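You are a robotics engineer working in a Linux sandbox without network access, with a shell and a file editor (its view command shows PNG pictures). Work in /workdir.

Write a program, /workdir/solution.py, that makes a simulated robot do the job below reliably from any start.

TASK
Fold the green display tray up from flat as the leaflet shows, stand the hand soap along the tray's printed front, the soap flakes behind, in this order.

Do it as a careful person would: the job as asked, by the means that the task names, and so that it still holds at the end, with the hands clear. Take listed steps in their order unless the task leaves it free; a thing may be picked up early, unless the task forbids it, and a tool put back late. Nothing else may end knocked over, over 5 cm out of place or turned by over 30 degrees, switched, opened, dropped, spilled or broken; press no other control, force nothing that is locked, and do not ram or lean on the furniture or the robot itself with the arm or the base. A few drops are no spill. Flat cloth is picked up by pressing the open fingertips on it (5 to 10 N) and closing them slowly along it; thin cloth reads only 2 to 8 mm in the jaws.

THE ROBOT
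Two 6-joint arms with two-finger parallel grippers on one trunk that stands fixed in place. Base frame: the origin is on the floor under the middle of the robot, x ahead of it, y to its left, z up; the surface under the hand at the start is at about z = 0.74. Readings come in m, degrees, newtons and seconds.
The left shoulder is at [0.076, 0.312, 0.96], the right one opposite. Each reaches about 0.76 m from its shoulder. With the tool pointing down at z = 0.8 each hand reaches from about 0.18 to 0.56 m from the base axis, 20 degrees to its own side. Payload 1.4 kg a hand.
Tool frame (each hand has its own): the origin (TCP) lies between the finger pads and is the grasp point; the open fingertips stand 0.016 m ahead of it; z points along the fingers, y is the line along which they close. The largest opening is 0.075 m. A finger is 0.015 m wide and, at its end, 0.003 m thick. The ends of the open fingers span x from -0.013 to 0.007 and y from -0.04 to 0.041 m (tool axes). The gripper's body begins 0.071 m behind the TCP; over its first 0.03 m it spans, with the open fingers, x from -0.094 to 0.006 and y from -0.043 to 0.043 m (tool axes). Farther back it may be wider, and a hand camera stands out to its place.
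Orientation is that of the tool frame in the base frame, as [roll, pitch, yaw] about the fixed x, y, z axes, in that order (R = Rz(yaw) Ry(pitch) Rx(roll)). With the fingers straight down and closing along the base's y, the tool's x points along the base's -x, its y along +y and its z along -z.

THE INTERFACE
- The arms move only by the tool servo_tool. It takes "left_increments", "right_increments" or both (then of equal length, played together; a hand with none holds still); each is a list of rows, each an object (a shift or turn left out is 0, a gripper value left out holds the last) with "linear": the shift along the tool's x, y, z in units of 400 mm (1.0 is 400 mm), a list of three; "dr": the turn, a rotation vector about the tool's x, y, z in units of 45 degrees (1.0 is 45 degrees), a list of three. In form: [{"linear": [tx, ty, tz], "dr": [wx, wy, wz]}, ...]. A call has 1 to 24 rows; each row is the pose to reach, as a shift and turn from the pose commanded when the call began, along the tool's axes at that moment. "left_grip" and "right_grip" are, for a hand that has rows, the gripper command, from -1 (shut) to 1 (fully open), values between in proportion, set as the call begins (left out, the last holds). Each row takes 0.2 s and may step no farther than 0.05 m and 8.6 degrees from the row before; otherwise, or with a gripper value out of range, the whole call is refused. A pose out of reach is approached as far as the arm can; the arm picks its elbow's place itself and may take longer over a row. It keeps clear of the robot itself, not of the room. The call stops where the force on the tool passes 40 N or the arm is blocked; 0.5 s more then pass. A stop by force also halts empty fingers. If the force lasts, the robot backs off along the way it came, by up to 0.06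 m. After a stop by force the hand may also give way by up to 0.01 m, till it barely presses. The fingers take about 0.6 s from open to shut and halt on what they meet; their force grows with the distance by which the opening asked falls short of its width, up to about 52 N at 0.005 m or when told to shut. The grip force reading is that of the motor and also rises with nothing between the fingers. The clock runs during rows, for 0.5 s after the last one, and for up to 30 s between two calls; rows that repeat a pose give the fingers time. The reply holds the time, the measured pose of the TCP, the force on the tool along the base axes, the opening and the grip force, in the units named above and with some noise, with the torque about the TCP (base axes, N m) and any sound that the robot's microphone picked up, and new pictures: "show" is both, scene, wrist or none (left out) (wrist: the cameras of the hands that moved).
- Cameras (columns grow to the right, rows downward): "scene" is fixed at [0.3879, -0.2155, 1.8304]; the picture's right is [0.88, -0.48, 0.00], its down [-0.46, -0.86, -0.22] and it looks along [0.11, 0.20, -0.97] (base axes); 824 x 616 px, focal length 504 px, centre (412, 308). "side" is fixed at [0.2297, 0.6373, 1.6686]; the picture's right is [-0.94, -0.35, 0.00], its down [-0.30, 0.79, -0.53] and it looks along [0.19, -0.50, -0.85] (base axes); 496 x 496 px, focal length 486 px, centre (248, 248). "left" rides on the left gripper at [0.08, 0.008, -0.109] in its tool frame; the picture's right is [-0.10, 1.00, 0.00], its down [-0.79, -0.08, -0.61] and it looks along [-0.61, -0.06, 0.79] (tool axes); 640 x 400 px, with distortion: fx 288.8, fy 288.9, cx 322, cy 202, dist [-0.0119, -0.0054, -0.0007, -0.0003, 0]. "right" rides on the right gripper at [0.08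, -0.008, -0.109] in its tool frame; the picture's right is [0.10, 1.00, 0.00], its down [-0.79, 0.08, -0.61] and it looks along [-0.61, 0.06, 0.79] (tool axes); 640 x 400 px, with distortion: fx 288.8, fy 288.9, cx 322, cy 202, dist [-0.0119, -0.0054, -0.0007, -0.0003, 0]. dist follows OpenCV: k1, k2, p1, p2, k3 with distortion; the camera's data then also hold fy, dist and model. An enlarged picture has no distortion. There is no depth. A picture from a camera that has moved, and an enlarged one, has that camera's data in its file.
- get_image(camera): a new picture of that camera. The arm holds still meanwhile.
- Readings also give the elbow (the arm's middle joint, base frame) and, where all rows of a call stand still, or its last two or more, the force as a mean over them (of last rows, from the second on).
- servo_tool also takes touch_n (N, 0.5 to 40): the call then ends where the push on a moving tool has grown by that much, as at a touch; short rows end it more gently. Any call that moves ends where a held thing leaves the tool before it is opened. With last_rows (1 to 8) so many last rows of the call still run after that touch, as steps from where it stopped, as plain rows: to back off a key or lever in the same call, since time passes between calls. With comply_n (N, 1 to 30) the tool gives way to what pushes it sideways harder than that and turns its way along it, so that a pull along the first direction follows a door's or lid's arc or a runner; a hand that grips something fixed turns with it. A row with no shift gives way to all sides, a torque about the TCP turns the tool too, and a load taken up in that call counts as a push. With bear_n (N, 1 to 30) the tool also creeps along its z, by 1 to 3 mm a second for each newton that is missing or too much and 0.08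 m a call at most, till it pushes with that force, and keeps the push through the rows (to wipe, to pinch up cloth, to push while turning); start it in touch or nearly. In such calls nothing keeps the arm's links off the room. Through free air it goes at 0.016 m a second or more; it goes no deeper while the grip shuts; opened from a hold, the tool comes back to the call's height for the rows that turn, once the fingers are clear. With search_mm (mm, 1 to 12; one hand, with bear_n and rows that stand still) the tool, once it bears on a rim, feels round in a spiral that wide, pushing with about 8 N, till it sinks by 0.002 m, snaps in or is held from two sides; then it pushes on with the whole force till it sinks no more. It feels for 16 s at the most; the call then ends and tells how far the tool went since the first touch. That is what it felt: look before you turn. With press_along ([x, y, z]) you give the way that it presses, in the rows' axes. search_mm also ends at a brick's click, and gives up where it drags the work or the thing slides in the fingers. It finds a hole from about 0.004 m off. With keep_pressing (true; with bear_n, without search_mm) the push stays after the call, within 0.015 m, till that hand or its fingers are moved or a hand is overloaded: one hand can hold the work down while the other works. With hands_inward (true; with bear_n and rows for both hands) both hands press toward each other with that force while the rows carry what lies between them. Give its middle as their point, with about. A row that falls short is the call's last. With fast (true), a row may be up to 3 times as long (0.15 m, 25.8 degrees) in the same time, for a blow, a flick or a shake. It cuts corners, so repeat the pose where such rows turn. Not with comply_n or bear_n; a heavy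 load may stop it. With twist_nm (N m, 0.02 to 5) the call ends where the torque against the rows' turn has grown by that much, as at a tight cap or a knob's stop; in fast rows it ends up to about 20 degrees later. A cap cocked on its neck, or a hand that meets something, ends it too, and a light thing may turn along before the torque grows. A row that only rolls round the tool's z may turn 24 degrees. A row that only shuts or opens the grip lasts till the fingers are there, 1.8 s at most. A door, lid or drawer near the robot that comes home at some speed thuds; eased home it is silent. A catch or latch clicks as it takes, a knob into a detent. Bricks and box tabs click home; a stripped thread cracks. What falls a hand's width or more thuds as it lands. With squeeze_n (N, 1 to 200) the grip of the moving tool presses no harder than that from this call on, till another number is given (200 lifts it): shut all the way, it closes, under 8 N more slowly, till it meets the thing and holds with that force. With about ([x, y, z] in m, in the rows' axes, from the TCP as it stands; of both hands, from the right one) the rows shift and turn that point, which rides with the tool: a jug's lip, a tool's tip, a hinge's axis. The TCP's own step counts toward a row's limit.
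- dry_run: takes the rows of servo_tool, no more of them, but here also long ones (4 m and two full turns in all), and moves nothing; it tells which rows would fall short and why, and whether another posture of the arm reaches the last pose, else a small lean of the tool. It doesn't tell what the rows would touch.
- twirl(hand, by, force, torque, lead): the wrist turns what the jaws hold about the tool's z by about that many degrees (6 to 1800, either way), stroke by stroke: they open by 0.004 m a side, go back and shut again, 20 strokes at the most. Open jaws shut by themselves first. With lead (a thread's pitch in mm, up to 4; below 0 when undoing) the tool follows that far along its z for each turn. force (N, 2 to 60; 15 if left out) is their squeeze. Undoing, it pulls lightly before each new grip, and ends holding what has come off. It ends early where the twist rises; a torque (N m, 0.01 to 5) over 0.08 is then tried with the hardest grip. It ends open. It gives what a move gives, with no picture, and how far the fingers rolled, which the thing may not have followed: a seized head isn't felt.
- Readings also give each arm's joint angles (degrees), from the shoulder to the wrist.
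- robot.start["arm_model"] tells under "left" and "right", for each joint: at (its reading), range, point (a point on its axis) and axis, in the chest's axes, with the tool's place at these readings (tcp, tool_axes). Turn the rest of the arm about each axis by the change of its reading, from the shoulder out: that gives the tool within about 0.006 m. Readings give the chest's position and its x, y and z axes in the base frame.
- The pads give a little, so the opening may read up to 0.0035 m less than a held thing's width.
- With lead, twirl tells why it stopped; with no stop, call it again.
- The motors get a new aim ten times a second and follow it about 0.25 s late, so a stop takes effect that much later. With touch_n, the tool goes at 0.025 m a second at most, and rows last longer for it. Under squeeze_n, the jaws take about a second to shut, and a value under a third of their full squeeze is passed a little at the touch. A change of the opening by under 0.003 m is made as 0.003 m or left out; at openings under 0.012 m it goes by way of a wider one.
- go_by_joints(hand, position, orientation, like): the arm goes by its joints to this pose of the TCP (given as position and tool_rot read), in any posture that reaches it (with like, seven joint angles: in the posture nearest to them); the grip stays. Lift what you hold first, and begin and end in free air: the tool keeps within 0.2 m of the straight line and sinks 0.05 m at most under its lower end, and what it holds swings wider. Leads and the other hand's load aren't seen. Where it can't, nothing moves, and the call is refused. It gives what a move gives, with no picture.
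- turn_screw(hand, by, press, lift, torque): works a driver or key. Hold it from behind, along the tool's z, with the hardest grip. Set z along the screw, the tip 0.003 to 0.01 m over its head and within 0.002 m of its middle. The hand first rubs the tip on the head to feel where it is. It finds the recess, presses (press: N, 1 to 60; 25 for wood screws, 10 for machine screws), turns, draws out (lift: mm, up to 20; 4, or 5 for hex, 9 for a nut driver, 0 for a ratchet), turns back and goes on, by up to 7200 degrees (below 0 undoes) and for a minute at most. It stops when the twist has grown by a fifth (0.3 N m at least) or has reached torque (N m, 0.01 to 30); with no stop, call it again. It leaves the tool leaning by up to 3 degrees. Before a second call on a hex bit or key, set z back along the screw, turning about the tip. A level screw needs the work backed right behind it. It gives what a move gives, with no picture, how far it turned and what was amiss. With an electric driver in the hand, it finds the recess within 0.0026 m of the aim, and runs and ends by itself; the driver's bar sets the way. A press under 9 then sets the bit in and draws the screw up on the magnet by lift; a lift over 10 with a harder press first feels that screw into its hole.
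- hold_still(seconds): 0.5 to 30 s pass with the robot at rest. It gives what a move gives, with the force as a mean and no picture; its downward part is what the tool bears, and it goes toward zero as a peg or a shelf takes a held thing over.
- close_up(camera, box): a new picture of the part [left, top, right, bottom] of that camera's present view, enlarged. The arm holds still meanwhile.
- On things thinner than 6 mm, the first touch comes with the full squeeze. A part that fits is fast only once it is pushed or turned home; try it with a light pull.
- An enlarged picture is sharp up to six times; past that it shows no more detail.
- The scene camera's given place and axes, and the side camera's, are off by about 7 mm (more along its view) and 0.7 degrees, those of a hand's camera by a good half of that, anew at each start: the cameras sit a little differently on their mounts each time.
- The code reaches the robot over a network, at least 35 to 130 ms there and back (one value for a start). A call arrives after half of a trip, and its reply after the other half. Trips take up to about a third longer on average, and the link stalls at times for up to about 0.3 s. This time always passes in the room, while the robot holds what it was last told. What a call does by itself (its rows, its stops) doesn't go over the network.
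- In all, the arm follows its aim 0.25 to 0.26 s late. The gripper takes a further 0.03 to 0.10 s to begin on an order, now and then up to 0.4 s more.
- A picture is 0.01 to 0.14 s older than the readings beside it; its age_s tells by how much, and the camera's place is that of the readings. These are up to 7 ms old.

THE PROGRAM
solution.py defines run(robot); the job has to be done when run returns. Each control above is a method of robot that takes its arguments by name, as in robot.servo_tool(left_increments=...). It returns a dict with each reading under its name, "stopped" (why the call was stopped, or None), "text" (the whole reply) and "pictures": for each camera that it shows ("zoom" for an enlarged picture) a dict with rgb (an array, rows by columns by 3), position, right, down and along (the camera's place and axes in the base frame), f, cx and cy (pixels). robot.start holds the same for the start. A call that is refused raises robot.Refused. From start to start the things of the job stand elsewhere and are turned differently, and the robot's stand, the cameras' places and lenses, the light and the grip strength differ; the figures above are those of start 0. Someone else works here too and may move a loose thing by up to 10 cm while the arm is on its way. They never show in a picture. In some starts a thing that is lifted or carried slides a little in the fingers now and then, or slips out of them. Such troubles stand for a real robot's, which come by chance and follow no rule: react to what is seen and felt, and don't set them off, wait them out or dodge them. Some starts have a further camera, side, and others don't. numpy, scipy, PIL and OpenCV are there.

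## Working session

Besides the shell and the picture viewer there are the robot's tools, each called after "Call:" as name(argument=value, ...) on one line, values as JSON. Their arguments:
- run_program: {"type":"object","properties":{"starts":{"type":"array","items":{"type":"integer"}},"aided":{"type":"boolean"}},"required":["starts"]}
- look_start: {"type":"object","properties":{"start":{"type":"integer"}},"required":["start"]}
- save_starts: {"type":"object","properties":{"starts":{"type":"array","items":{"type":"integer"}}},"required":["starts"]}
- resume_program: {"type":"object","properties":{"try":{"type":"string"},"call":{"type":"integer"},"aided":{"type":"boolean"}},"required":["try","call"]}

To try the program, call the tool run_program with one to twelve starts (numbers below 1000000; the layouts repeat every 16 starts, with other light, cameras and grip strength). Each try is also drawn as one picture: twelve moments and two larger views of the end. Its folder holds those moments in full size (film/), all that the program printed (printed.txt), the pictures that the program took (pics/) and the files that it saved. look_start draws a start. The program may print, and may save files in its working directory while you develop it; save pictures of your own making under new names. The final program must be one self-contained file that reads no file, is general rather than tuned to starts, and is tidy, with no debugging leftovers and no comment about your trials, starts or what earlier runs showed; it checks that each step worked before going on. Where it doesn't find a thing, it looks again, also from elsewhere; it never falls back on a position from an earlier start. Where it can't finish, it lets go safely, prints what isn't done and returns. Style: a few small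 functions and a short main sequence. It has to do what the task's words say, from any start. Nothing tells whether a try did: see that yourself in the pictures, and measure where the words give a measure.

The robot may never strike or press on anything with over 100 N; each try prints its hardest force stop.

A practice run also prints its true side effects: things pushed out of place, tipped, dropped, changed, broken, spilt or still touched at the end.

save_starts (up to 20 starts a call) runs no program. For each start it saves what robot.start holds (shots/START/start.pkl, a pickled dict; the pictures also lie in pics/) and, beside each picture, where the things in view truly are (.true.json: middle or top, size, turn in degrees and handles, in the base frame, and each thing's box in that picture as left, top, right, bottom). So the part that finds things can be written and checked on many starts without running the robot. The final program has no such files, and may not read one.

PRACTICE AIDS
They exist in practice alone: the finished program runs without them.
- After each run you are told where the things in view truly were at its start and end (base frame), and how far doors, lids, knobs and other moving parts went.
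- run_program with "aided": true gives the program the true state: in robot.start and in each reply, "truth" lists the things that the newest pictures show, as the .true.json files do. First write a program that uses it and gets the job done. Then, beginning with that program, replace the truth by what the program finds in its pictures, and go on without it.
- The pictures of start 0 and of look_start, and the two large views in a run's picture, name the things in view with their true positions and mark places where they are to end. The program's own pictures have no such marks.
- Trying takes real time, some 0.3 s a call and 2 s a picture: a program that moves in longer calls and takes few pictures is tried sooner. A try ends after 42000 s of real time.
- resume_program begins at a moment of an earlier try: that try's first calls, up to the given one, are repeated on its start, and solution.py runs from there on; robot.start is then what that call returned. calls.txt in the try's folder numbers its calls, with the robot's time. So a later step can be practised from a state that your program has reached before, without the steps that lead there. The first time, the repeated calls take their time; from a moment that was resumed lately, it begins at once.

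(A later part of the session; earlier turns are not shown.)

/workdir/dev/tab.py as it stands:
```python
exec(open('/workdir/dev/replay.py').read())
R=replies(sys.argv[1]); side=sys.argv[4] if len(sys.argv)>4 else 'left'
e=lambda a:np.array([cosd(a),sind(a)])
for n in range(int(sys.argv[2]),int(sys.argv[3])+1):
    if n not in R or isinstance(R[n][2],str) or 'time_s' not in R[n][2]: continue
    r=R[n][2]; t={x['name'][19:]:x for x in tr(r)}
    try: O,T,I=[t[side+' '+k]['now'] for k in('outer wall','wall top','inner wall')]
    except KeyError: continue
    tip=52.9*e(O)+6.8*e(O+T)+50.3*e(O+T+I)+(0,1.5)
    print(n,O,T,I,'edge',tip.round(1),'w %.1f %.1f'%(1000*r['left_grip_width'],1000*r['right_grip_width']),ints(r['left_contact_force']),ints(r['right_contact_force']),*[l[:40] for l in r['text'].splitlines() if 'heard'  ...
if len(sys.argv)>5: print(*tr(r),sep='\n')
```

Call:
run_program(starts=[16,21,29,17,23,28], aided=true)

```text
start 16: the program ran to its end; ended at 1823 s after 859 calls; force stops 2, the hardest at 40 N; side effects: none; picture: runs/071_start16/film.png
truly, at the start (base frame, m): green display tray middle [0.485, 0.008, 0.741], turned -120.0 degrees; hand soap box middle [0.682, 0.291, 0.78], turned 11.0 degrees; hand soap box middle [0.484, 0.297, 0.78], turned -78.0 degrees; hand soap box middle [0.463, 0.451, 0.78], turned 28.0 degrees; soap flakes box middle [0.411, -0.279, 0.802], turned 106.0 degrees; soap flakes box middle [0.633, -0.306, 0.802], turned 153.0 degrees; green display tray right inner wall middle [0.389, -0.16, 0.741], turned to 0.0 degrees (shut 90.0, open 0.0); green display tray right wall top middle [0.403, -0.135, 0.741], turned to 0.0 degrees (shut 90.0, open 0.0); green display tray left front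 ear middle [0.476, 0.166, 0.741], turned to 0.0 degrees (shut 90.0, open 0.0)
truly, at the end (base frame, m): green display tray middle [0.421, 0.016, 0.741], turned -87.0 degrees; hand soap box middle [0.393, -0.054, 0.783], turned -88.0 degrees; hand soap box middle [0.384, 0.081, 0.783], turned 93.0 degrees; hand soap box middle [0.387, 0.013, 0.783], turned -87.0 degrees; soap flakes box middle [0.447, -0.035, 0.805], turned 93.0 degrees; soap flakes box middle [0.447, 0.063, 0.805], turned -89.0 degrees; green display tray right wall top middle [0.427, -0.089, 0.794], turned to 93.6 degrees (shut 90.0, open 0.0); green display tray left wall top middle [0.415, 0.121, 0.794], turned to 93.4 degrees (shut 90.0, open 0.0); green display tray right front ear middle [0.392, -0.091, 0.767], turned to 89.5 degrees (shut 90.0, open 0.0); green display tray right outer wall middle [0.427, -0.092, 0.768], turned to 89.5 degrees (shut 90.0, open 0.0); green display tray right inner wall middle [0.427, -0.085, 0.768], turned to 85.6 degrees (shut 90.0, open 0.0); green display tray left outer wall middle [0.415, 0.124, 0.768], turned to 89.5 degrees (shut 90.0, open 0.0); green display tray left front ear middle [0.381, 0.119, 0.767], turned to 89.5 degrees (shut 90.0, open 0.0); green display tray left inner wall middle [0.415, 0.117, 0.768], turned to 85.8 degrees (shut 90.0, open 0.0); green display tray right back ear middle [0.461, -0.087, 0.767], turned to 89.5 degrees (shut 90.0, open 0.0); green display tray left back ear middle [0.45, 0.123, 0.767], turned to 89.5 degrees (shut 90.0, open 0.0)
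truly, parts that move: green display tray right inner wall turns from 90 (shut) to 0 (open) degrees: 0 at the start, 0 to 107.1 on the way, 85.6 at the end; green display tray right wall top turns from 90 (shut) to 0 (open) degrees: 0 at the start, 0 to 98.9 on the way, 93.6 at the end; green display tray left front ear turns from 90 (shut) to 0 (open) degrees: 0 at the start, -5 to 172 on the way, 89.5 at the end; green display tray left inner wall turns from 90 (shut) to 0 (open) degrees: 0 at the start, 0 to 108.7 on the way, 85.8 at the end; green display tray left wall top turns from 90 (shut) to 0 (open) degrees: 0 at the start, 0 to 95.1 on the way, 93.4 at the end; green display tray left outer wall turns from 90 (shut) to 0 (open) degrees: 0 at the start, -0.1 to 89.8 on the way, 89.5 at the end; green display tray front wall turns from 90 (shut) to 0 (open) degrees: 0 at the start, 0 to 138.3 on the way, 89.4 at the end; green display tray left back ear turns from 90 (shut) to 0 (open) degrees: 0 at the start, -7.1 to 172 on the way, 89.5 at the end
The tray is folded and filled.

start 21: the program ran to its end; ended at 1495 s after 634 calls; force stops 0; side effects: soap tray right roll is still touched; picture: runs/071_start21/film.png
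truly, at the start (base frame, m): green display tray middle [0.484, 0.096, 0.741], turned -95.0 degrees; hand soap box middle [0.556, 0.49, 0.78], turned -2.0 degrees; hand soap box middle [0.672, 0.389, 0.78], turned 81.0 degrees; hand soap box middle [0.625, 0.278, 0.78], turned 4.0 degrees; soap flakes box middle [0.449, -0.255, 0.802], turned -98.0 degrees; soap flakes box middle [0.698, -0.195, 0.802], turned 97.0 degrees; green display tray left front ear middle [0.408, 0.234, 0.741], turned to 0.0 degrees (shut 90.0, open 0.0); green display tray front wall middle [0.396, 0.103, 0.741], turned to 0.0 degrees (shut 90.0, open 0.0); green display tray left outer wall middle [0.495, 0.231, 0.741], turned to 0.0 degrees (shut 90.0, open 0.0); green display tray left wall top middle [0.497, 0.26, 0.741], turned to 0.0 degrees (shut 90.0, open 0.0); green display tray left inner wall middle [0.499, 0.29, 0.741], turned to 0.0 degrees (shut 90.0, open 0.0); green display tray left back ear middle [0.581, 0.221, 0.741], turned to 0.0 degrees (shut 90.0, open 0.0); green display tray right front ear middle [0.387, -0.029, 0.741], turned to 0.0 degrees (shut 90.0, open 0.0); green display tray back wall middle [0.572, 0.089, 0.741], turned to 0.0 degrees (shut 90.0, open 0.0); green display tray right outer wall middle [0.473, -0.039, 0.741], turned to 0.0 degrees (shut 90.0, open 0.0); green display tray right wall top middle [0.471, -0.068, 0.741], turned to 0.0 degrees (shut 90.0, open 0.0)
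truly, at the end (base frame, m): green display tray middle [0.423, -0.003, 0.741], turned -86.0 degrees; hand soap box middle [0.556, 0.49, 0.78], turned -2.0 degrees; hand soap box middle [0.672, 0.389, 0.78], turned 81.0 degrees; hand soap box middle [0.441, 0.51, 0.78], turned 31.0 degrees; soap flakes box middle [0.445, -0.541, 0.802], turned 148.0 degrees; soap flakes box middle [0.698, -0.195, 0.802], turned 97.0 degrees; green display tray right wall top middle [0.431, -0.109, 0.794], turned to 98.3 degrees (shut 90.0, open 0.0); green display tray right back ear middle [0.466, -0.105, 0.768], turned to 89.4 degrees (shut 90.0, open 0.0); green display tray right inner wall middle [0.429, -0.083, 0.782], turned to 21.1 degrees (shut 90.0, open 0.0); green display tray right outer wall middle [0.431, -0.112, 0.768], turned to 87.9 degrees (shut 90.0, open 0.0); green display tray right front ear middle [0.395, -0.11, 0.768], turned to 89.4 degrees (shut 90.0, open 0.0); green display tray back wall middle [0.486, 0.002, 0.768], turned to 87.8 degrees (shut 90.0, open 0.0); green display tray front wall middle [0.361, -0.007, 0.768], turned to 87.9 degrees (shut 90.0, open 0.0); green display tray left wall top middle [0.416, 0.102, 0.794], turned to 93.5 degrees (shut 90.0, open 0.0); green display tray left inner wall middle [0.416, 0.099, 0.768], turned to 85.7 degrees (shut 90.0, open 0.0); green display tray left front ear middle [0.381, 0.1, 0.768], turned to 89.5 degrees (shut 90.0, open 0.0)
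truly, parts that move: green display tray left front ear turns from 90 (shut) to 0 (open) degrees: 0 at the start, -4.3 to 172 on the way, 89.5 at the end; green display tray front wall turns from 90 (shut) to 0 (open) degrees: 0 at the start, 0 to 137.8 on the way, 87.9 at the end; green display tray left outer wall turns from 90 (shut) to 0 (open) degrees: 0 at the start, -0.1 to 90 on the way, 89.5 at the end; green display tray left wall top turns from 90 (shut) to 0 (open) degrees: 0 at the start, -0.4 to 95 on the way, 93.5 at the end; green display tray left inner wall turns from 90 (shut) to 0 (open) degrees: 0 at the start, 0 to 108.5 on the way, 85.7 at the end; green display tray left back ear turns from 90 (shut) to 0 (open) degrees: 0 at the start, -6.3 to 172 on the way, 89.5 at the end; green display tray right front ear turns from 90 (shut) to 0 (open) degrees: 0 at the start, -4.3 to 172 on the way, 89.4 at the end; green display tray back wall turns from 90 (shut) to 0 (open) degrees: 0 at the start, 0 to 139.1 on the way, 87.8 at the end
Not done: roll the right end over; press the right end home; stand soap box 1 in the tray; stand soap box 2 in the tray; stand soap box 3 in the tray; stand flakes box 1 in the tray; stand flakes box 2 in the tray

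start 29: the program ran to its end; ended at 2367 s after 1022 calls; force stops 0; side effects: none; picture: runs/071_start29/film.png
truly, at the start (base frame, m): green display tray middle [0.462, 0.059, 0.741], turned -24.0 degrees; hand soap box middle [0.632, 0.325, 0.78], turned 54.0 degrees; hand soap box middle [0.399, 0.346, 0.78], turned -80.0 degrees; hand soap box middle [0.516, 0.289, 0.78], turned -154.0 degrees; soap flakes box middle [0.387, -0.252, 0.802], turned 140.0 degrees; soap flakes box middle [0.71, -0.388, 0.802], turned 78.0 degrees; green display tray left front ear middle [0.306, 0.034, 0.741], turned to 0.0 degrees (shut 90.0, open 0.0); green display tray front wall middle [0.426, -0.022, 0.741], turned to 0.0 degrees (shut 90.0, open 0.0); green display tray left outer wall middle [0.339, 0.114, 0.741], turned to 0.0 degrees (shut 90.0, open 0.0); green display tray left wall top middle [0.311, 0.126, 0.741], turned to -0.0 degrees (shut 90.0, open 0.0); green display tray left inner wall middle [0.285, 0.138, 0.741], turned to -0.0 degrees (shut 90.0, open 0.0); green display tray left back ear middle [0.377, 0.192, 0.741], turned to 0.0 degrees (shut 90.0, open 0.0); green display tray right front ear middle [0.547, -0.075, 0.741], turned to 0.0 degrees (shut 90.0, open 0.0); green display tray back wall middle [0.498, 0.139, 0.741], turned to 0.0 degrees (shut 90.0, open 0.0); green display tray right outer wall middle [0.585, 0.003, 0.741], turned to 0.0 degrees (shut 90.0, open 0.0); green display tray right wall top middle [0.612, -0.009, 0.741], turned to 0.0 degrees (shut 90.0, open 0.0)
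truly, at the end (base frame, m): green display tray middle [0.386, 0.007, 0.741], turned -90.0 degrees; hand soap box middle [0.353, -0.059, 0.783], turned -90.0 degrees; hand soap box middle [0.353, 0.07, 0.783], turned 91.0 degrees; hand soap box middle [0.353, 0.005, 0.783], turned 90.0 degrees; soap flakes box middle [0.416, 0.06, 0.805], turned -90.0 degrees; soap flakes box middle [0.75, -0.396, 0.802], turned 81.0 degrees; green display tray right wall top middle [0.387, -0.098, 0.794], turned to 93.5 degrees (shut 90.0, open 0.0); green display tray left wall top middle [0.386, 0.112, 0.794], turned to 93.4 degrees (shut 90.0, open 0.0); green display tray right outer wall middle [0.387, -0.101, 0.768], turned to 89.5 degrees (shut 90.0, open 0.0); green display tray right front ear middle [0.352, -0.098, 0.767], turned to 89.5 degrees (shut 90.0, open 0.0); green display tray right inner wall middle [0.387, -0.094, 0.768], turned to 85.7 degrees (shut 90.0, open 0.0); green display tray left front ear middle [0.351, 0.112, 0.767], turned to 89.5 degrees (shut 90.0, open 0.0); green display tray left outer wall middle [0.385, 0.116, 0.768], turned to 89.5 degrees (shut 90.0, open 0.0); green display tray left inner wall middle [0.386, 0.109, 0.768], turned to 85.8 degrees (shut 90.0, open 0.0); green display tray right back ear middle [0.422, -0.098, 0.767], turned to 89.5 degrees (shut 90.0, open 0.0); green display tray left back ear middle [0.42, 0.113, 0.767], turned to 89.5 degrees (shut 90.0, open 0.0)
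truly, parts that move: green display tray left front ear turns from 90 (shut) to 0 (open) degrees: 0 at the start, -5.5 to 172 on the way, 89.5 at the end; green display tray front wall turns from 90 (shut) to 0 (open) degrees: 0 at the start, 0 to 138.6 on the way, 89.4 at the end; green display tray left outer wall turns from 90 (shut) to 0 (open) degrees: 0 at the start, -0.1 to 89.9 on the way, 89.5 at the end; green display tray left wall top turns from 90 (shut) to 0 (open) degrees: -0 at the start, -0.4 to 95.1 on the way, 93.4 at the end; green display tray left inner wall turns from 90 (shut) to 0 (open) degrees: -0 at the start, -0 to 106.9 on the way, 85.8 at the end; green display tray left back ear turns from 90 (shut) to 0 (open) degrees: 0 at the start, -6.7 to 172 on the way, 89.5 at the end; green display tray right front ear turns from 90 (shut) to 0 (open) degrees: 0 at the start, -5.5 to 172 on the way, 89.5 at the end; green display tray back wall turns from 90 (shut) to 0 (open) degrees: 0 at the start, 0 to 139.6 on the way, 89.4 at the end
Not done: stand flakes box 2 in the tray

start 17: the program ran to its end; ended at 2022 s after 884 calls; force stops 0; side effects: none; picture: runs/071_start17/film.png
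truly, at the start (base frame, m): green display tray middle [0.293, 0.048, 0.741], turned -138.0 degrees; hand soap box middle [0.245, 0.416, 0.78], turned -104.0 degrees; hand soap box middle [0.329, 0.279, 0.78], turned -4.0 degrees; hand soap box middle [0.534, 0.371, 0.78], turned 176.0 degrees; soap flakes box middle [0.224, -0.219, 0.802], turned -6.0 degrees; soap flakes box middle [0.421, -0.243, 0.802], turned -35.0 degrees; green display tray right back ear middle [0.254, -0.105, 0.741], turned to 0.0 degrees (shut 90.0, open 0.0); green display tray right outer wall middle [0.193, -0.043, 0.741], turned to 0.0 degrees (shut 90.0, open 0.0); green display tray right wall top middle [0.171, -0.063, 0.741], turned to 0.0 degrees (shut 90.0, open 0.0); green display tray left front ear middle [0.332, 0.201, 0.741], turned to 0.0 degrees (shut 90.0, open 0.0); green display tray back wall middle [0.353, -0.017, 0.741], turned to 0.0 degrees (shut 90.0, open 0.0); green display tray right inner wall middle [0.15, -0.083, 0.741], turned to 0.0 degrees (shut 90.0, open 0.0); green display tray front wall middle [0.234, 0.113, 0.741], turned to 0.0 degrees (shut 90.0, open 0.0); green display tray left outer wall middle [0.393, 0.139, 0.741], turned to 0.0 degrees (shut 90.0, open 0.0); green display tray left wall top middle [0.415, 0.159, 0.741], turned to 0.0 degrees (shut 90.0, open 0.0); green display tray left inner wall middle [0.437, 0.179, 0.741], turned to 0.0 degrees (shut 90.0, open 0.0)
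truly, at the end (base frame, m): green display tray middle [0.372, -0.004, 0.741], turned -91.0 degrees; hand soap box middle [0.338, -0.006, 0.783], turned 89.0 degrees; hand soap box middle [0.337, -0.069, 0.783], turned -92.0 degrees; hand soap box middle [0.341, 0.06, 0.783], turned 89.0 degrees; soap flakes box middle [0.4, -0.054, 0.805], turned 88.0 degrees; soap flakes box middle [0.401, 0.047, 0.805], turned 89.0 degrees; green display tray right wall top middle [0.369, -0.109, 0.794], turned to 94.8 degrees (shut 90.0, open 0.0); green display tray left wall top middle [0.374, 0.101, 0.794], turned to 94.7 degrees (shut 90.0, open 0.0); green display tray right outer wall middle [0.369, -0.113, 0.768], turned to 89.5 degrees (shut 90.0, open 0.0); green display tray left outer wall middle [0.374, 0.104, 0.768], turned to 89.5 degrees (shut 90.0, open 0.0); green display tray left front ear middle [0.34, 0.102, 0.767], turned to 89.5 degrees (shut 90.0, open 0.0); green display tray right inner wall middle [0.369, -0.106, 0.768], turned to 84.4 degrees (shut 90.0, open 0.0); green display tray left inner wall middle [0.374, 0.097, 0.768], turned to 84.5 degrees (shut 90.0, open 0.0); green display tray right back ear middle [0.404, -0.11, 0.767], turned to 89.5 degrees (shut 90.0, open 0.0); green display tray left back ear middle [0.409, 0.1, 0.767], turned to 89.5 degrees (shut 90.0, open 0.0); green display tray front wall middle [0.31, -0.003, 0.768], turned to 89.4 degrees (shut 90.0, open 0.0)
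truly, parts that move: green display tray right back ear turns from 90 (shut) to 0 (open) degrees: 0 at the start, -8.8 to 172 on the way, 89.5 at the end; green display tray right outer wall turns from 90 (shut) to 0 (open) degrees: 0 at the start, -0.1 to 89.5 on the way, 89.5 at the end; green display tray right wall top turns from 90 (shut) to 0 (open) degrees: 0 at the start, -0.1 to 98.1 on the way, 94.8 at the end; green display tray left front ear turns from 90 (shut) to 0 (open) degrees: 0 at the start, -4 to 170.1 on the way, 89.5 at the end; green display tray back wall turns from 90 (shut) to 0 (open) degrees: 0 at the start, 0 to 140.6 on the way, 89.4 at the end; green display tray right inner wall turns from 90 (shut) to 0 (open) degrees: 0 at the start, -0.1 to 96.2 on the way, 84.4 at the end; green display tray front wall turns from 90 (shut) to 0 (open) degrees: 0 at the start, 0 to 137.6 on the way, 89.4 at the end; green display tray left outer wall turns from 90 (shut) to 0 (open) degrees: 0 at the start, -0.1 to 89.6 on the way, 89.5 at the end
The tray is folded and filled.

start 23: the program ran to its end; ended at 876 s after 375 calls; force stops 0; side effects: none; picture: runs/071_start23/film.png
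truly, at the start (base frame, m): green display tray middle [0.408, -0.085, 0.741], turned 93.0 degrees; hand soap box middle [0.293, 0.23, 0.78], turned 80.0 degrees; hand soap box middle [0.393, 0.282, 0.78], turned 0.0 degrees; hand soap box middle [0.541, 0.243, 0.78], turned 36.0 degrees; soap flakes box middle [0.334, -0.371, 0.802], turned 8.0 degrees; soap flakes box middle [0.552, -0.313, 0.802], turned -80.0 degrees; green display tray left back ear middle [0.329, -0.222, 0.741], turned to 0.0 degrees (shut 90.0, open 0.0); green display tray left outer wall middle [0.416, -0.22, 0.741], turned to 0.0 degrees (shut 90.0, open 0.0); green display tray left wall top middle [0.417, -0.249, 0.741], turned to 0.0 degrees (shut 90.0, open 0.0); green display tray back wall middle [0.32, -0.09, 0.741], turned to 0.0 degrees (shut 90.0, open 0.0); green display tray left inner wall middle [0.419, -0.279, 0.741], turned to 0.0 degrees (shut 90.0, open 0.0); green display tray left front ear middle [0.502, -0.212, 0.741], turned to 0.0 degrees (shut 90.0, open 0.0); green display tray front wall middle [0.496, -0.08, 0.741], turned to 0.0 degrees (shut 90.0, open 0.0); green display tray right back ear middle [0.313, 0.042, 0.741], turned to 0.0 degrees (shut 90.0, open 0.0); green display tray right outer wall middle [0.399, 0.05, 0.741], turned to 0.0 degrees (shut 90.0, open 0.0); green display tray right wall top middle [0.398, 0.08, 0.741], turned to 0.0 degrees (shut 90.0, open 0.0)
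truly, at the end (base frame, m): green display tray middle [0.406, 0.005, 0.742], turned 91.0 degrees; hand soap box middle [0.285, 0.524, 0.78], turned 44.0 degrees; hand soap box middle [0.417, 0.532, 0.78], turned 31.0 degrees; hand soap box middle [0.562, 0.277, 0.78], turned -4.0 degrees; soap flakes box middle [0.342, -0.53, 0.802], turned -41.0 degrees; soap flakes box middle [0.47, -0.506, 0.802], turned 152.0 degrees; green display tray right inner wall middle [0.401, 0.199, 0.742], turned to -0.0 degrees (shut 90.0, open 0.0); green display tray left back ear middle [0.324, -0.129, 0.752], turned to -0.0 degrees (shut 90.0, open 0.0); green display tray right back ear middle [0.318, 0.135, 0.752], turned to -0.0 degrees (shut 90.0, open 0.0); green display tray left inner wall middle [0.41, -0.189, 0.741], turned to 0.0 degrees (shut 90.0, open 0.0); green display tray right wall top middle [0.402, 0.17, 0.742], turned to -0.0 degrees (shut 90.0, open 0.0); green display tray left wall top middle [0.409, -0.16, 0.741], turned to -0.0 degrees (shut 90.0, open 0.0); green display tray right outer wall middle [0.403, 0.14, 0.742], turned to 0.1 degrees (shut 90.0, open 0.0); green display tray left outer wall middle [0.409, -0.13, 0.742], turned to -0.0 degrees (shut 90.0, open 0.0); green display tray right front ear middle [0.49, 0.139, 0.742], turned to 0.0 degrees (shut 90.0, open 0.0); green display tray left front ear middle [0.495, -0.125, 0.742], turned to 0.1 degrees (shut 90.0, open 0.0)
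truly, parts that move: green display tray left back ear turns from 90 (shut) to 0 (open) degrees: 0 at the start, 0 to 0 on the way, -0 at the end; green display tray left outer wall turns from 90 (shut) to 0 (open) degrees: 0 at the start, 0 to 0.2 on the way, -0 at the end; green display tray left wall top turns from 90 (shut) to 0 (open) degrees: 0 at the start, 0 to 0 on the way, -0 at the end; green display tray back wall turns from 90 (shut) to 0 (open) degrees: 0 at the start, 0 to 46.9 on the way, 24.1 at the end; green display tray left inner wall turns from 90 (shut) to 0 (open) degrees: 0 at the start, 0 to 0 on the way, 0 at the end; green display tray left front ear turns from 90 (shut) to 0 (open) degrees: 0 at the start, 0 to 0.1 on the way, 0.1 at the end; green display tray front wall turns from 90 (shut) to 0 (open) degrees: 0 at the start, 0 to 0.1 on the way, 0 at the end; green display tray right back ear turns from 90 (shut) to 0 (open) degrees: 0 at the start, 0 to 0 on the way, -0 at the end
Not done: raise the near wall; raise the far wall; find the printed front; fold the left ears in; fold the right ears in; roll the left end over; press the left end home; roll the right end over; press the right end home; stand soap box 1 in the tray; stand soap box 2 in the tray; stand soap box 3 in the tray; stand flakes box 1 in the tray; stand flakes box 2 in the tray

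start 28: the program ran to its end; ended at 1917 s after 877 calls; force stops 0; side effects: none; picture: runs/071_start28/film.png
truly, at the start (base frame, m): green display tray middle [0.451, -0.103, 0.741], turned 107.0 degrees; hand soap box middle [0.424, 0.277, 0.78], turned -45.0 degrees; hand soap box middle [0.553, 0.211, 0.78], turned 27.0 degrees; hand soap box middle [0.559, 0.118, 0.78], turned -78.0 degrees; soap flakes box middle [0.478, -0.506, 0.802], turned -36.0 degrees; soap flakes box middle [0.543, -0.374, 0.802], turned -57.0 degrees; green display tray right inner wall middle [0.394, 0.083, 0.741], turned to 0.0 degrees (shut 90.0, open 0.0); green display tray left back ear middle [0.407, -0.255, 0.741], turned to 0.0 degrees (shut 90.0, open 0.0); green display tray right wall top middle [0.403, 0.055, 0.741], turned to 0.0 degrees (shut 90.0, open 0.0); green display tray left inner wall middle [0.508, -0.289, 0.741], turned to 0.0 degrees (shut 90.0, open 0.0)
truly, at the end (base frame, m): green display tray middle [0.376, 0.003, 0.741], turned 92.0 degrees; hand soap box middle [0.408, 0.001, 0.783], turned -88.0 degrees; hand soap box middle [0.406, 0.069, 0.783], turned -89.0 degrees; hand soap box middle [0.412, -0.064, 0.783], turned -88.0 degrees; soap flakes box middle [0.348, 0.051, 0.805], turned 93.0 degrees; soap flakes box middle [0.35, -0.049, 0.805], turned 93.0 degrees; green display tray left wall top middle [0.38, -0.102, 0.794], turned to 93.7 degrees (shut 90.0, open 0.0); green display tray right wall top middle [0.372, 0.108, 0.794], turned to 92.5 degrees (shut 90.0, open 0.0); green display tray left back ear middle [0.345, -0.104, 0.767], turned to 89.5 degrees (shut 90.0, open 0.0); green display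 tray left outer wall middle [0.38, -0.106, 0.768], turned to 89.5 degrees (shut 90.0, open 0.0); green display tray right outer wall middle [0.372, 0.111, 0.768], turned to 89.5 degrees (shut 90.0, open 0.0); green display tray left inner wall middle [0.38, -0.099, 0.768], turned to 85.5 degrees (shut 90.0, open 0.0); green display tray right back ear middle [0.337, 0.106, 0.767], turned to 89.5 degrees (shut 90.0, open 0.0); green display tray right inner wall middle [0.372, 0.104, 0.768], turned to 86.7 degrees (shut 90.0, open 0.0); green display tray left front ear middle [0.414, -0.101, 0.767], turned to 89.5 degrees (shut 90.0, open 0.0); green display tray right front ear middle [0.407, 0.109, 0.767], turned to 89.5 degrees (shut 90.0, open 0.0)
truly, parts that move: green display tray right inner wall turns from 90 (shut) to 0 (open) degrees: 0 at the start, 0 to 106.8 on the way, 86.7 at the end; green display tray left back ear turns from 90 (shut) to 0 (open) degrees: 0 at the start, -4.2 to 170.9 on the way, 89.5 at the end; green display tray right wall top turns from 90 (shut) to 0 (open) degrees: 0 at the start, -0.3 to 92.6 on the way, 92.5 at the end; green display tray left inner wall turns from 90 (shut) to 0 (open) degrees: 0 at the start, 0 to 108.1 on the way, 85.5 at the end; green display tray right front ear turns from 90 (shut) to 0 (open) degrees: 0 at the start, -8.2 to 171.8 on the way, 89.5 at the end; green display tray right outer wall turns from 90 (shut) to 0 (open) degrees: 0 at the start, -0.1 to 89.7 on the way, 89.5 at the end; green display tray right back ear turns from 90 (shut) to 0 (open) degrees: 0 at the start, -4.2 to 171.5 on the way, 89.5 at the end; green display tray left wall top turns from 90 (shut) to 0 (open) degrees: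 0 at the start, -0.4 to 98.1 on the way, 93.7 at the end
The tray is folded and filled.
```

```bash
cd /workdir; cat > dev/lg.sh <<'EOF'
#!/bin/bash
# lg.sh RUN : anomalies only
awk '/^\[/{n=$1} /^==/{s=$0} /Trouble|SHORT|tracked|there|lock|calibr/ || (/^STOP/ && !/left the tool/) || (/^  pk/ && $4<0.8) {print n, substr($0,1,130)} /^==/{c[$0]++} END{for(k in c) if(c[k]>1) printf "%s x%d; ", substr(k,4),c[k]; print ""}' /workdir/runs/$1/log.txt
EOF
chmod +x dev/lg.sh; for s in 16 17 28; do echo "--- $s"; dev/lg.sh 071_start$s; done; echo '--- 23'; grep -v "^  box\|^  grip\|aside" runs/071_start23/log.txt | cut -c1-120 | tail -42 | head -30
```

```text
--- 16
 calibrated 0.98 [-0.8  0.4  0.4  2.  -0.   1.3] [ 1.4 -0.1  0.9 -0.5  1.7 -0.4]
[132] Trouble: a wall was not gripped
[151] Trouble: a wall was not gripped
[211] STOP stopped in row 6 (right hand): the force on the tool passed its limit at 40 N (the readings are from after the
[211] Trouble: stopped in row 6 (right hand): the force on the tool passed its limit at 40 N (the readings are from after the stop); the
[430]   lock 16 9.799999999999997 2
[535] STOP stopped in row 8 (right hand): the force on the tool passed its limit at 40 N (the readings are from after the
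[535] Trouble: stopped in row 8 (right hand): the force on the tool passed its limit at 40 N (the readings are from after the stop); the
[561]   lock 16 8.199999999999996 2
[630]   pk 648 l 0.66 tip 0,0,0 s -2,0,-2,0,-1,0
raise the near wall x7; roll the right end over x3; stand soap box 1 in the tray x2; raise the far wall x5; roll the left end over x2; fold the left ears in x2; 
--- 17
 calibrated 0.84 [ 0.3 -0.4  0.7 -1.9  1.6  4.2] [ 1.2  0.9 -0.4 -1.8  2.2 -2.1]
   tracked [0.82]
[50]   pk 127 r 0.78 tip 1,0,1 T -1,2,0
[390]   tracked [0.78 0.77 0.8 ]
[536]   lock 16 12.2 2
[627]   lock 16 12.2 2
raise the near wall x6; roll the right end over x2; raise the far wall x10; roll the left end over x2; fold the left ears in x2; 
--- 28
 calibrated 0.98 [ 1.8  0.5 -0.3 -2.   2.   1.7] [-0.1  0.4 -0.2  0.   2.1  0.5]
[365]   tracked [0.87 0.86 0.84]
[389]   tracked [0.89]
[511]   lock 16 9.799999999999997 2
[613]   lock 16 7.399999999999995 2
[681]   there soap [ 0.4145 -0.0682] 128.5625 174
raise the near wall x7; roll the right end over x2; raise the far wall x9; roll the left end over x2; fold the left ears in x2; 
--- 23
== raise the near wall
  pk 182 l 0.99 tip 1,-1,0 T 0,1,0
Trouble: a wall was not gripped
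[192] 533s 0.390,-0.014,2 err -4,-5,-0.1 W-23/24
== raise the near wall
  pk 202 l 0.99 tip 1,-1,0 T -1,0,0
Trouble: a wall was not gripped
[211] 571s 0.401,-0.016,2 err -4,-6,-0.4 W-24/24
== raise the near wall
  pk 222 l 0.98 tip 0,0,1 T 0,-2,0
  there soap [0.565 0.265] 23.101562 31
[227] 608s 0.380,-0.000,2 err -4,-4,-0.7 W-23/24
== raise the near wall
  pk 238 l 0.99 tip 0,-1,0 T 0,1,0
Trouble: a wall was not gripped
[246] 644s 0.396,-0.002,1 err -4,-5,-0.6 W-24/24
== raise the near wall
  pk 257 l 0.98 tip 0,1,1 T 0,-2,0
[261] 685s 0.383,0.003,2 err -3,-4,0.0 W-23/24
== raise the near wall
  pk 272 l 0.99 tip 0,0,0 T 0,1,0
Trouble: a wall was not gripped
[281] 723s 0.396,0.002,2 err -5,-5,-0.5 W-24/24
== raise the near wall
  pk 292 l 0.98 tip 0,1,1 T 0,-2,0
[297] 756s 0.380,0.005,3 err -4,-4,-0.3 W-23/24
== raise the near wall
  pk 308 l 0.99 tip 1,0,0 T -1,0,0
Trouble: a wall was not gripped
[316] 798s 0.394,0.003,1 err -5,-5,-0.6 W-24/24
```

```bash
cd /workdir && grep -v "^  box\|^  grip\|aside\|^==" runs/071_start23/log.txt | cut -c1-110 | head -24; cat dev/tips.py; echo; grep -v "^  box\|^  grip\|aside\|^==\|^  pk" runs/071_start16/log.txt | cut -c1-100 | head -22
```

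```text
calibrated 0.99 [ 2.8  0.5 -0.3 -0.7  4.2  2.9] [-0.3  0.2  0.8  1.   1.8  0.8]
edge 0.190 s[0.29 0.23] s[0.54 0.23] s[0.4  0.28] f[ 0.55 -0.32] f[ 0.33 -0.38]
[53] 174s 0.402,-0.091,3 err -6,-6,0.1
  pk 64 l 1.00 tip 0,-2,1 s 2,-3,0,0,0,0
  pk 70 l 1.00 tip 0,0,0 s 1,0,0,0,1,1
  pk 76 r 1.00 tip 0,1,1 f -3,0,0,0,0,0
  pk 83 r 0.91 tip 0,0,0 f -2,0,2,0,1,0
  pk 89 l 0.99 tip -2,0,1 s -2,-1,0,0,0,0
  pk 95 l 1.00 tip 0,0,0 s -2,0,6,0,-1,0
  pk 101 l 1.00 tip -1,0,2 s 0,0,0,0,0,2
  pk 107 l 0.79 tip 0,0,0 s -1,0,0,0,-2,0
  pk 115 r 0.99 tip -1,1,0 f 0,0,0,0,0,-2
  pk 124 r 0.84 tip 0,0,0 f 0,0,1,0,1,0
  pk 131 l 0.99 tip 0,1,0 T -1,-1,0
[136] 390s 0.375,-0.013,2 err -4,-4,-0.6
  pk 147 l 0.99 tip 1,-1,0 T 0,0,0
[154] 438s 0.374,-0.013,3 err -3,-4,-0.4 W-11/10
  pk 164 l 0.99 tip 1,-1,0 T 0,0,0
[172] 493s 0.378,-0.014,2 err -4,-5,-0.9 W-23/22
  pk 182 l 0.99 tip 1,-1,0 T 0,1,0
Trouble: a wall was not gripped
[192] 533s 0.390,-0.014,2 err -4,-5,-0.1 W-23/24
  pk 202 l 0.99 tip 1,-1,0 T -1,0,0
Trouble: a wall was not gripped
# python3 dev/tips.py run pre a b : fingertips in the tray frame at each call, with the true angles
exec(open('/workdir/dev/replay.py').read())
run_,pre,a_,b_=sys.argv[1],*map(int,sys.argv[2:5])
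_read=Arm.read
def read(self,reply):
    _read(self,reply)
    n=WORLD.robot.n
    if a_<=n<=b_:
        P=inv(WORLD.tray.T)@self.T; Q=inv(WORLD.tray.T)@self.target
        f=lambda P,w:' '.join('['+ints(1000*apply(P,(0,s*w/2,TIP)))+']' for s in (SIGNS if w>0.001 else (1,)))
        T=true_tray(WORLD); s=''
        if T: s=ints((T.place-WORLD.tray.place)*(1000,1000,1))+' '+' '.join('%s%.0f'%(short(k),T[k]) for k in FLAPS if abs(T[k])>2 and k[0]!='ear')
        print('   ',n,self.name[0],f(P,self.width),'w %.1f'%(1000*self.width),'lag',ints(1000*self.lag),'F',ints(self.force),'g %.0f'%reply[self.name+'_gripper_force'],'|',s,(reply['stopped'] or '')[:50],*[l[:40] for l in reply['text'].splitlines() if 'heard' in l])
Arm.read=read
replay(run_,pre,b_)

calibrated 0.98 [-0.8  0.4  0.4  2.  -0.   1.3] [ 1.4 -0.1  0.9 -0.5  1.7 -0.4]
edge 0.340 s[0.47 0.3 ] s[0.45 0.46] s[0.67 0.3 ] f[ 0.63 -0.3 ] f[ 0.41 -0.28]
[37] 132s 0.479,0.013,-29 err -6,5,1.0
[95] 283s 0.455,-0.004,-29 err -6,3,0.6
[114] 336s 0.454,-0.003,-29 err -5,3,0.5 W-8/8
[132] 390s 0.452,-0.003,-29 err -5,2,0.7 W-21/22
Trouble: a wall was not gripped
[151] 429s 0.465,-0.009,-28 err -5,2,0.7 W-24/25
Trouble: a wall was not gripped
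[170] 470s 0.476,-0.013,-27 err -5,3,0.5 W-24/25
[187] 509s 0.461,-0.009,-29 err -5,2,0.4 W-24/25
[211] 599s 0.455,-0.004,-50 err -5,3,1.1 W-82/82
STOP stopped in row 6 (right hand): the force on the tool passed its limit at 40 N (the readings are
Trouble: stopped in row 6 (right hand): the force on the tool passed its limit at 40 N (the readings
[230] 636s 0.455,-0.004,-50 err -5,3,1.2 W-82/82
[248] 692s 0.456,-0.006,-50 err -6,2,0.2 W+5/6 W-82/82
[265] 739s 0.457,-0.008,-50 err -6,2,0.5 W+18/19 W-82/82
[283] 800s 0.457,-0.005,-50 err -5,3,0.4 W+35/36 W-82/82
[305] 893s 0.453,-0.007,-50 err -5,2,0.3 W+84/83 W-81/82
  print {1: array([0.], dtype=float32), -1: array([0.266], dtype=float32)}
[315] 912s 0.452,-0.006,-50 err -6,3,0.4 W+83/83 W-82/82
[333] 956s 0.424,-0.001,-0 err -6,3,0.8 W+82/83 W-82/82
```

```bash
cd /workdir && export OMP_NUM_THREADS=1 OPENBLAS_NUM_THREADS=1; python3 dev/tips.py 071_start23 172 181 189 | tail -n +2; python3 dev/tips.py 071_start16 132 141 148 | tail -n +2;  python3 dev/tips.py 071_start16 187 196 205 | tail -n +2; python3 dev/tips.py 071_start16 211 218 227 | tail -n +2
```

```text
== raise the near wall
    181 l [-49,58,78] [-123,59,78] w 74.8 lag -4,-2,0 F 0,0,2 g 0 | 4,5,1 W-22 
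  pk 182 l 0.99 tip 1,-1,0 T 0,1,0
    183 l [-82,59,51] [-129,59,35] w 49.8 lag -3,-1,0 F 1,-3,-2 g 0 | 4,5,1 W-22 
    184 l [-78,58,52] [-124,58,35] w 49.8 lag 1,-2,1 F 2,-3,-1 g 0 | 4,5,1 W-22 
    185 l [-78,61,53] [-125,60,35] w 49.8 lag 1,1,1 F 0,-1,0 g 0 | 4,5,1 W-22 
    186 l [-69,60,22] [-116,60,5] w 49.8 lag -1,0,-1 F -1,0,4 g 0 | 4,5,1 W-22 
    187 l [-81,61,13] [-107,61,4] w 27.9 lag -2,1,-2 F 0,1,2 g 0 | 8,5,0 W-22 
    188 l [-81,60,21] [-89,60,18] w 8.4 lag 7,0,9 F -4,1,9 g 40 | 15,5,0 W-38 
Trouble: a wall was not gripped
    189 l [-74,60,22] [-100,60,11] w 28.4 lag -2,0,-3 F 2,-2,-3 g 0 | 16,5,0 W-24 
stop 190
== raise the near wall
    141 r [-124,-62,75] [-49,-61,75] w 75.0 lag -5,1,-3 F 0,0,2 g 0 | 5,-2,-1 W-22 
  pk 142 r 0.99 tip 0,-2,0 T -2,1,0
    143 r [-131,-60,32] [-84,-60,48] w 50.0 lag -4,3,-2 F -1,0,3 g 0 | 8,-4,-1 W-22 
    144 r [-127,-61,32] [-80,-61,50] w 50.0 lag -1,-1,-1 F -6,-6,1 g 0 | 8,-4,-1 W-22 
    145 r [-115,-60,5] [-68,-60,23] w 50.0 lag 0,-1,0 F 0,1,2 g 0 | 8,-4,-1 W-22 
    146 r [-105,-60,6] [-78,-60,16] w 29.0 lag 1,0,1 F 0,0,3 g 0 | 11,-5,-1 W-22 
    147 r [-85,-61,23] [-78,-61,26] w 7.5 lag 9,-6,14 F -1,2,10 g 41 | 19,-10,0 W-42 
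Trouble: a wall was not gripped
    148 r [-94,-65,18] [-69,-65,29] w 27.3 lag -2,-4,-1 F 2,3,-3 g 0 | 21,-10,0 W-25 
stop 149
== raise the near wall
    196 l [-613,384,223] [-540,402,223] w 74.9 lag 0,5,4 F 0,-2,2 g 0 | 5,-2,0 W-25 
    197 r [-121,-63,73] [-46,-62,73] w 74.9 lag -3,-1,-5 F 0,0,2 g 0 | 5,-2,0 W-25 
  pk 198 r 0.99 tip 1,-1,-1 T -3,2,0
    199 r [-127,-60,30] [-80,-60,47] w 49.9 lag -2,1,-5 F 0,-2,2 g 0 | 8,-4,0 W-25 
    200 r [-123,-63,31] [-77,-63,49] w 49.9 lag 0,-4,-4 F 5,6,-2 g 0 | 8,-4,0 W-25 
    201 r [-126,-60,36] [-79,-60,54] w 49.9 lag 0,0,1 F 2,3,-3 g 0 | 8,-4,0 W-25 
    202 r [-118,-60,7] [-71,-60,24] w 49.9 lag -3,1,-1 F -2,-2,3 g 0 | 8,-4,0 W-25 
    203 r [-108,-58,8] [-82,-58,17] w 26.9 lag -1,3,1 F 0,1,4 g 0 | 8,-4,0 W-25 
    204 r [-85,-58,29] [-81,-58,31] w 4.5 lag 9,-3,18 F -2,0,9 g 52 | 13,-6,0 W-52 
    205 r [-73,-60,37] [-71,-59,38] w 2.2 lag 1,0,2 F -1,2,1 g 44 | 12,-6,1 W-67 
stop 206
== raise the far wall
    218 l [-639,190,219] [-565,201,224] w 74.9 lag 74,-25,2 F -1,-3,-1 g 0 | 5,-3,-1 W-82 
    219 l [-701,134,222] [-640,177,222] w 74.9 lag -1,1,2 F -1,-5,-2 g 0 | 5,-3,-1 W-82 
    220 r [43,-61,81] [117,-61,80] w 74.7 lag -2,0,2 F 1,-1,2 g 0 | 5,-3,-1 W-82 
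  pk 221 r 0.97 tip 1,-1,0 T -1,2,0
    222 r [43,-58,16] [118,-58,13] w 74.7 lag 0,3,1 F 0,1,3 g 0 | 6,-4,-1 W-82 
    223 r [46,-61,13] [121,-61,10] w 74.7 lag -1,-1,-2 F 6,4,-2 g 0 | 6,-4,-1 W-82 
    224 r [47,-61,13] [122,-61,11] w 74.7 lag 0,-2,-2 F 10,5,-2 g 0 | 6,-4,-1 W-82 
    225 r [45,-60,16] [119,-60,13] w 74.7 lag 0,1,1 F 1,0,-3 g 0 | 6,-4,-1 W-82 
    226 r [44,-60,1] [119,-60,-2] w 74.6 lag -1,1,-2 F -1,0,0 g 0 | 6,-4,-1 W-82 stopped in row 6 (right hand): the force on the to
STOP stopped in row 6 (right hand): the force on the tool passed its limit at 40 N (the readings are from after the
    226 l [-699,135,222] [-638,178,222] w 74.9 lag 0,2,2 F 0,0,0 g 0 | 6,-4,-1 W-82 stopped in row 6 (right hand): the force on the to
Trouble: stopped in row 6 (right hand): the force on the tool passed its limit at 40 N (the readings are from after the stop); the commanded pose is now the measured one
    227 r [44,-60,1] [119,-60,-2] w 74.7 lag 0,0,0 F -1,0,1 g 0 | 6,-4,-1 W-82 
stop 228
```

```bash
cd /workdir && grep -v "^  box\|^  grip\|aside\|^  pk\|left the tool" runs/071_start21/log.txt | cut -c1-170 | tail -22; python3 dev/tab.py 071_start21 575 634 right | awk 'NR%1==0' | cut -c1-90 | head -40
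```

```text
Trouble: the left arm fell short of a pose
SHORT left ['rm can: row 1 (row 1: the arm would meet the other arm; short by 0.045 m and 1.0 degrees)']
Trouble: the left arm fell short of a pose
SHORT left ['rm can: row 1 (row 1: the arm would meet the other arm; short by 0.047 m and 1.0 degrees)']
Trouble: the left arm fell short of a pose
SHORT left ['rm can: row 1 (row 1: the arm would meet the other arm; short by 0.04 m and 1.0 degrees)']
Trouble: the left arm fell short of a pose
SHORT left ['rm can: row 1 (row 1: the arm would meet the other arm; short by 0.047 m and 1.0 degrees)']
Trouble: the left arm fell short of a pose
SHORT left ['rm can: row 1 (row 1: the arm would meet the other arm; short by 0.048 m and 1.0 degrees)']
Trouble: the left arm fell short of a pose
SHORT left ['rm can: row 1 (row 1: the arm would meet the other arm; short by 0.048 m and 1.0 degrees)']
Trouble: the left arm fell short of a pose
SHORT left ['rm can: row 1 (row 1: the arm would meet the other arm; short by 0.04 m and 1.0 degrees)']
Trouble: the left arm fell short of a pose
SHORT left ['rm can: row 1 (row 1: the arm would meet the other arm; short by 0.048 m and 1.0 degrees)']
Trouble: the left arm fell short of a pose
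SHORT left ['rm can: row 1 (row 1: the arm would meet the other arm; short by 0.043 m and 1.0 degrees)']
Trouble: it found no way there; nothing moved
SHORT left ['rm can: row 1 (row 1: the arm would meet the other arm; short by 0.007 m and 2.0 degrees)']
Trouble: it found no way there; nothing moved
Not done: roll the right end over; press the right end home; stand soap box 1 in the tray; stand soap box 2 in the tray; stand soap box 3 in the tray; stand flakes box 1 
575 -0.0 0.4 9.0 edge [109.3   9.8] w 0.0 75.0 0,-1,20 0,0,-3
576 -0.0 0.4 9.0 edge [109.3   9.8] w 0.0 75.0 0,0,20 1,0,-3
577 -0.0 0.4 9.0 edge [109.3   9.8] w 0.0 74.9 0,1,19 0,-2,20
578 -0.0 0.4 9.0 edge [109.3   9.8] w 0.0 65.5 -1,-1,20 -3,-2,18
579 -0.1 6.8 35.7 edge [96.8 36.1] w 0.0 50.9 0,0,20 0,-4,16
580 -0.1 4.7 38.2 edge [96.6 36.1] w 0.0 50.7 1,1,19 1,-4,16
581 -0.0 0.2 17.3 edge [107.7  16.6] w 0.0 74.3 0,0,20 5,0,11
582 -0.0 0.2 17.3 edge [107.7  16.6] w 0.0 74.7 0,1,20 0,0,-3
583 -0.0 0.2 17.3 edge [107.7  16.6] w 0.0 74.7 0,0,-4 1,0,-2
584 -0.0 0.2 17.3 edge [107.7  16.6] w 75.0 74.7 6,-2,2 1,0,-3
585 -0.0 0.2 17.3 edge [107.7  16.6] w 75.0 74.7 5,-2,2 1,0,-4
586 -0.0 0.2 17.3 edge [107.7  16.6] w 75.0 74.7 6,-2,2 6,2,2
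597 0.0 0.2 17.3 edge [107.7  16.6] w 0.0 0.0 -1,0,21 2,0,2
598 0.0 0.2 17.3 edge [107.7  16.6] w 0.0 0.0 0,0,21 7,-1,-3
599 0.0 0.2 17.3 edge [107.7  16.6] w 0.0 0.0 0,0,21 -1,2,-2
600 0.0 0.5 18.2 edge [107.3  17.7] w 0.0 0.0 -2,0,20 4,-3,-1
601 76.9 7.1 27.6 edge [ -5.8 106.6] w 0.0 0.0 -1,0,20 -8,0,4
602 88.4 82.3 21.8 edge [-54.3  44.6] w 0.0 0.0 0,0,19 -1,0,16
603 87.7 98.4 21.1 edge [-49.4  30.6] w 0.0 0.0 0,0,-3 -1,-1,17
604 87.8 98.4 21.1 edge [-49.4  30.6] w 54.1 0.0 -5,9,0 -2,0,16
606 87.8 98.4 21.1 edge [-49.4  30.6] w 74.1 0.0 -5,8,1 -2,-2,16
607 87.8 98.4 21.1 edge [-49.4  30.6] w 74.1 0.0 0,0,0 -1,0,15
608 87.8 98.4 21.1 edge [-49.4  30.6] w 74.1 0.0 -1,1,0 -1,-1,16
609 87.8 98.4 21.1 edge [-49.4  30.6] w 74.1 0.0 -1,2,-1 -1,-1,16
610 87.8 98.4 21.1 edge [-49.4  30.6] w 74.1 0.0 -1,1,0 -1,0,15
611 87.8 98.4 21.1 edge [-49.4  30.6] w 74.1 0.0 0,1,0 -2,-1,16
612 87.8 98.4 21.1 edge [-49.4  30.6] w 74.1 0.0 -1,1,-1 -1,-1,16
613 87.8 98.4 21.1 edge [-49.4  30.6] w 74.1 0.0 -1,0,-1 -2,-1,15
614 87.8 98.4 21.1 edge [-49.4  30.6] w 74.1 0.0 0,1,0 -2,-1,16
615 87.8 98.4 21.1 edge [-49.4  30.6] w 74.1 0.0 1,1,0 -2,-1,16
616 87.8 98.4 21.1 edge [-49.4  30.6] w 74.1 0.0 -1,1,0 -2,0,16
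617 87.8 98.4 21.1 edge [-49.4  30.6] w 74.1 0.0 -1,0,0 0,0,17
618 87.9 98.4 21.1 edge [-49.5  30.5] w 74.1 0.0 -1,1,-1 -2,-2,17
619 87.9 98.4 21.1 edge [-49.5  30.5] w 74.1 0.0 0,1,0 -1,-1,17
620 87.9 98.3 21.1 edge [-49.5  30.6] w 74.1 0.0 -1,0,0 -1,-1,16
621 87.9 98.3 21.1 edge [-49.5  30.6] w 74.1 0.0 0,1,1 -1,-1,16
622 87.9 98.3 21.1 edge [-49.5  30.6] w 74.1 0.0 0,1,0 -2,-1,17
623 87.9 98.3 21.1 edge [-49.5  30.6] w 74.1 0.0 0,0,0 -1,-1,16
624 87.9 98.3 21.1 edge [-49.5  30.6] w 74.1 0.0 -1,0,0 -1,-2,16
625 87.9 98.3 21.1 edge [-49.5  30.6] w 74.1 0.0 1,1,-1 -1,-1,16
```

View /workdir/runs/071_start21/film.png

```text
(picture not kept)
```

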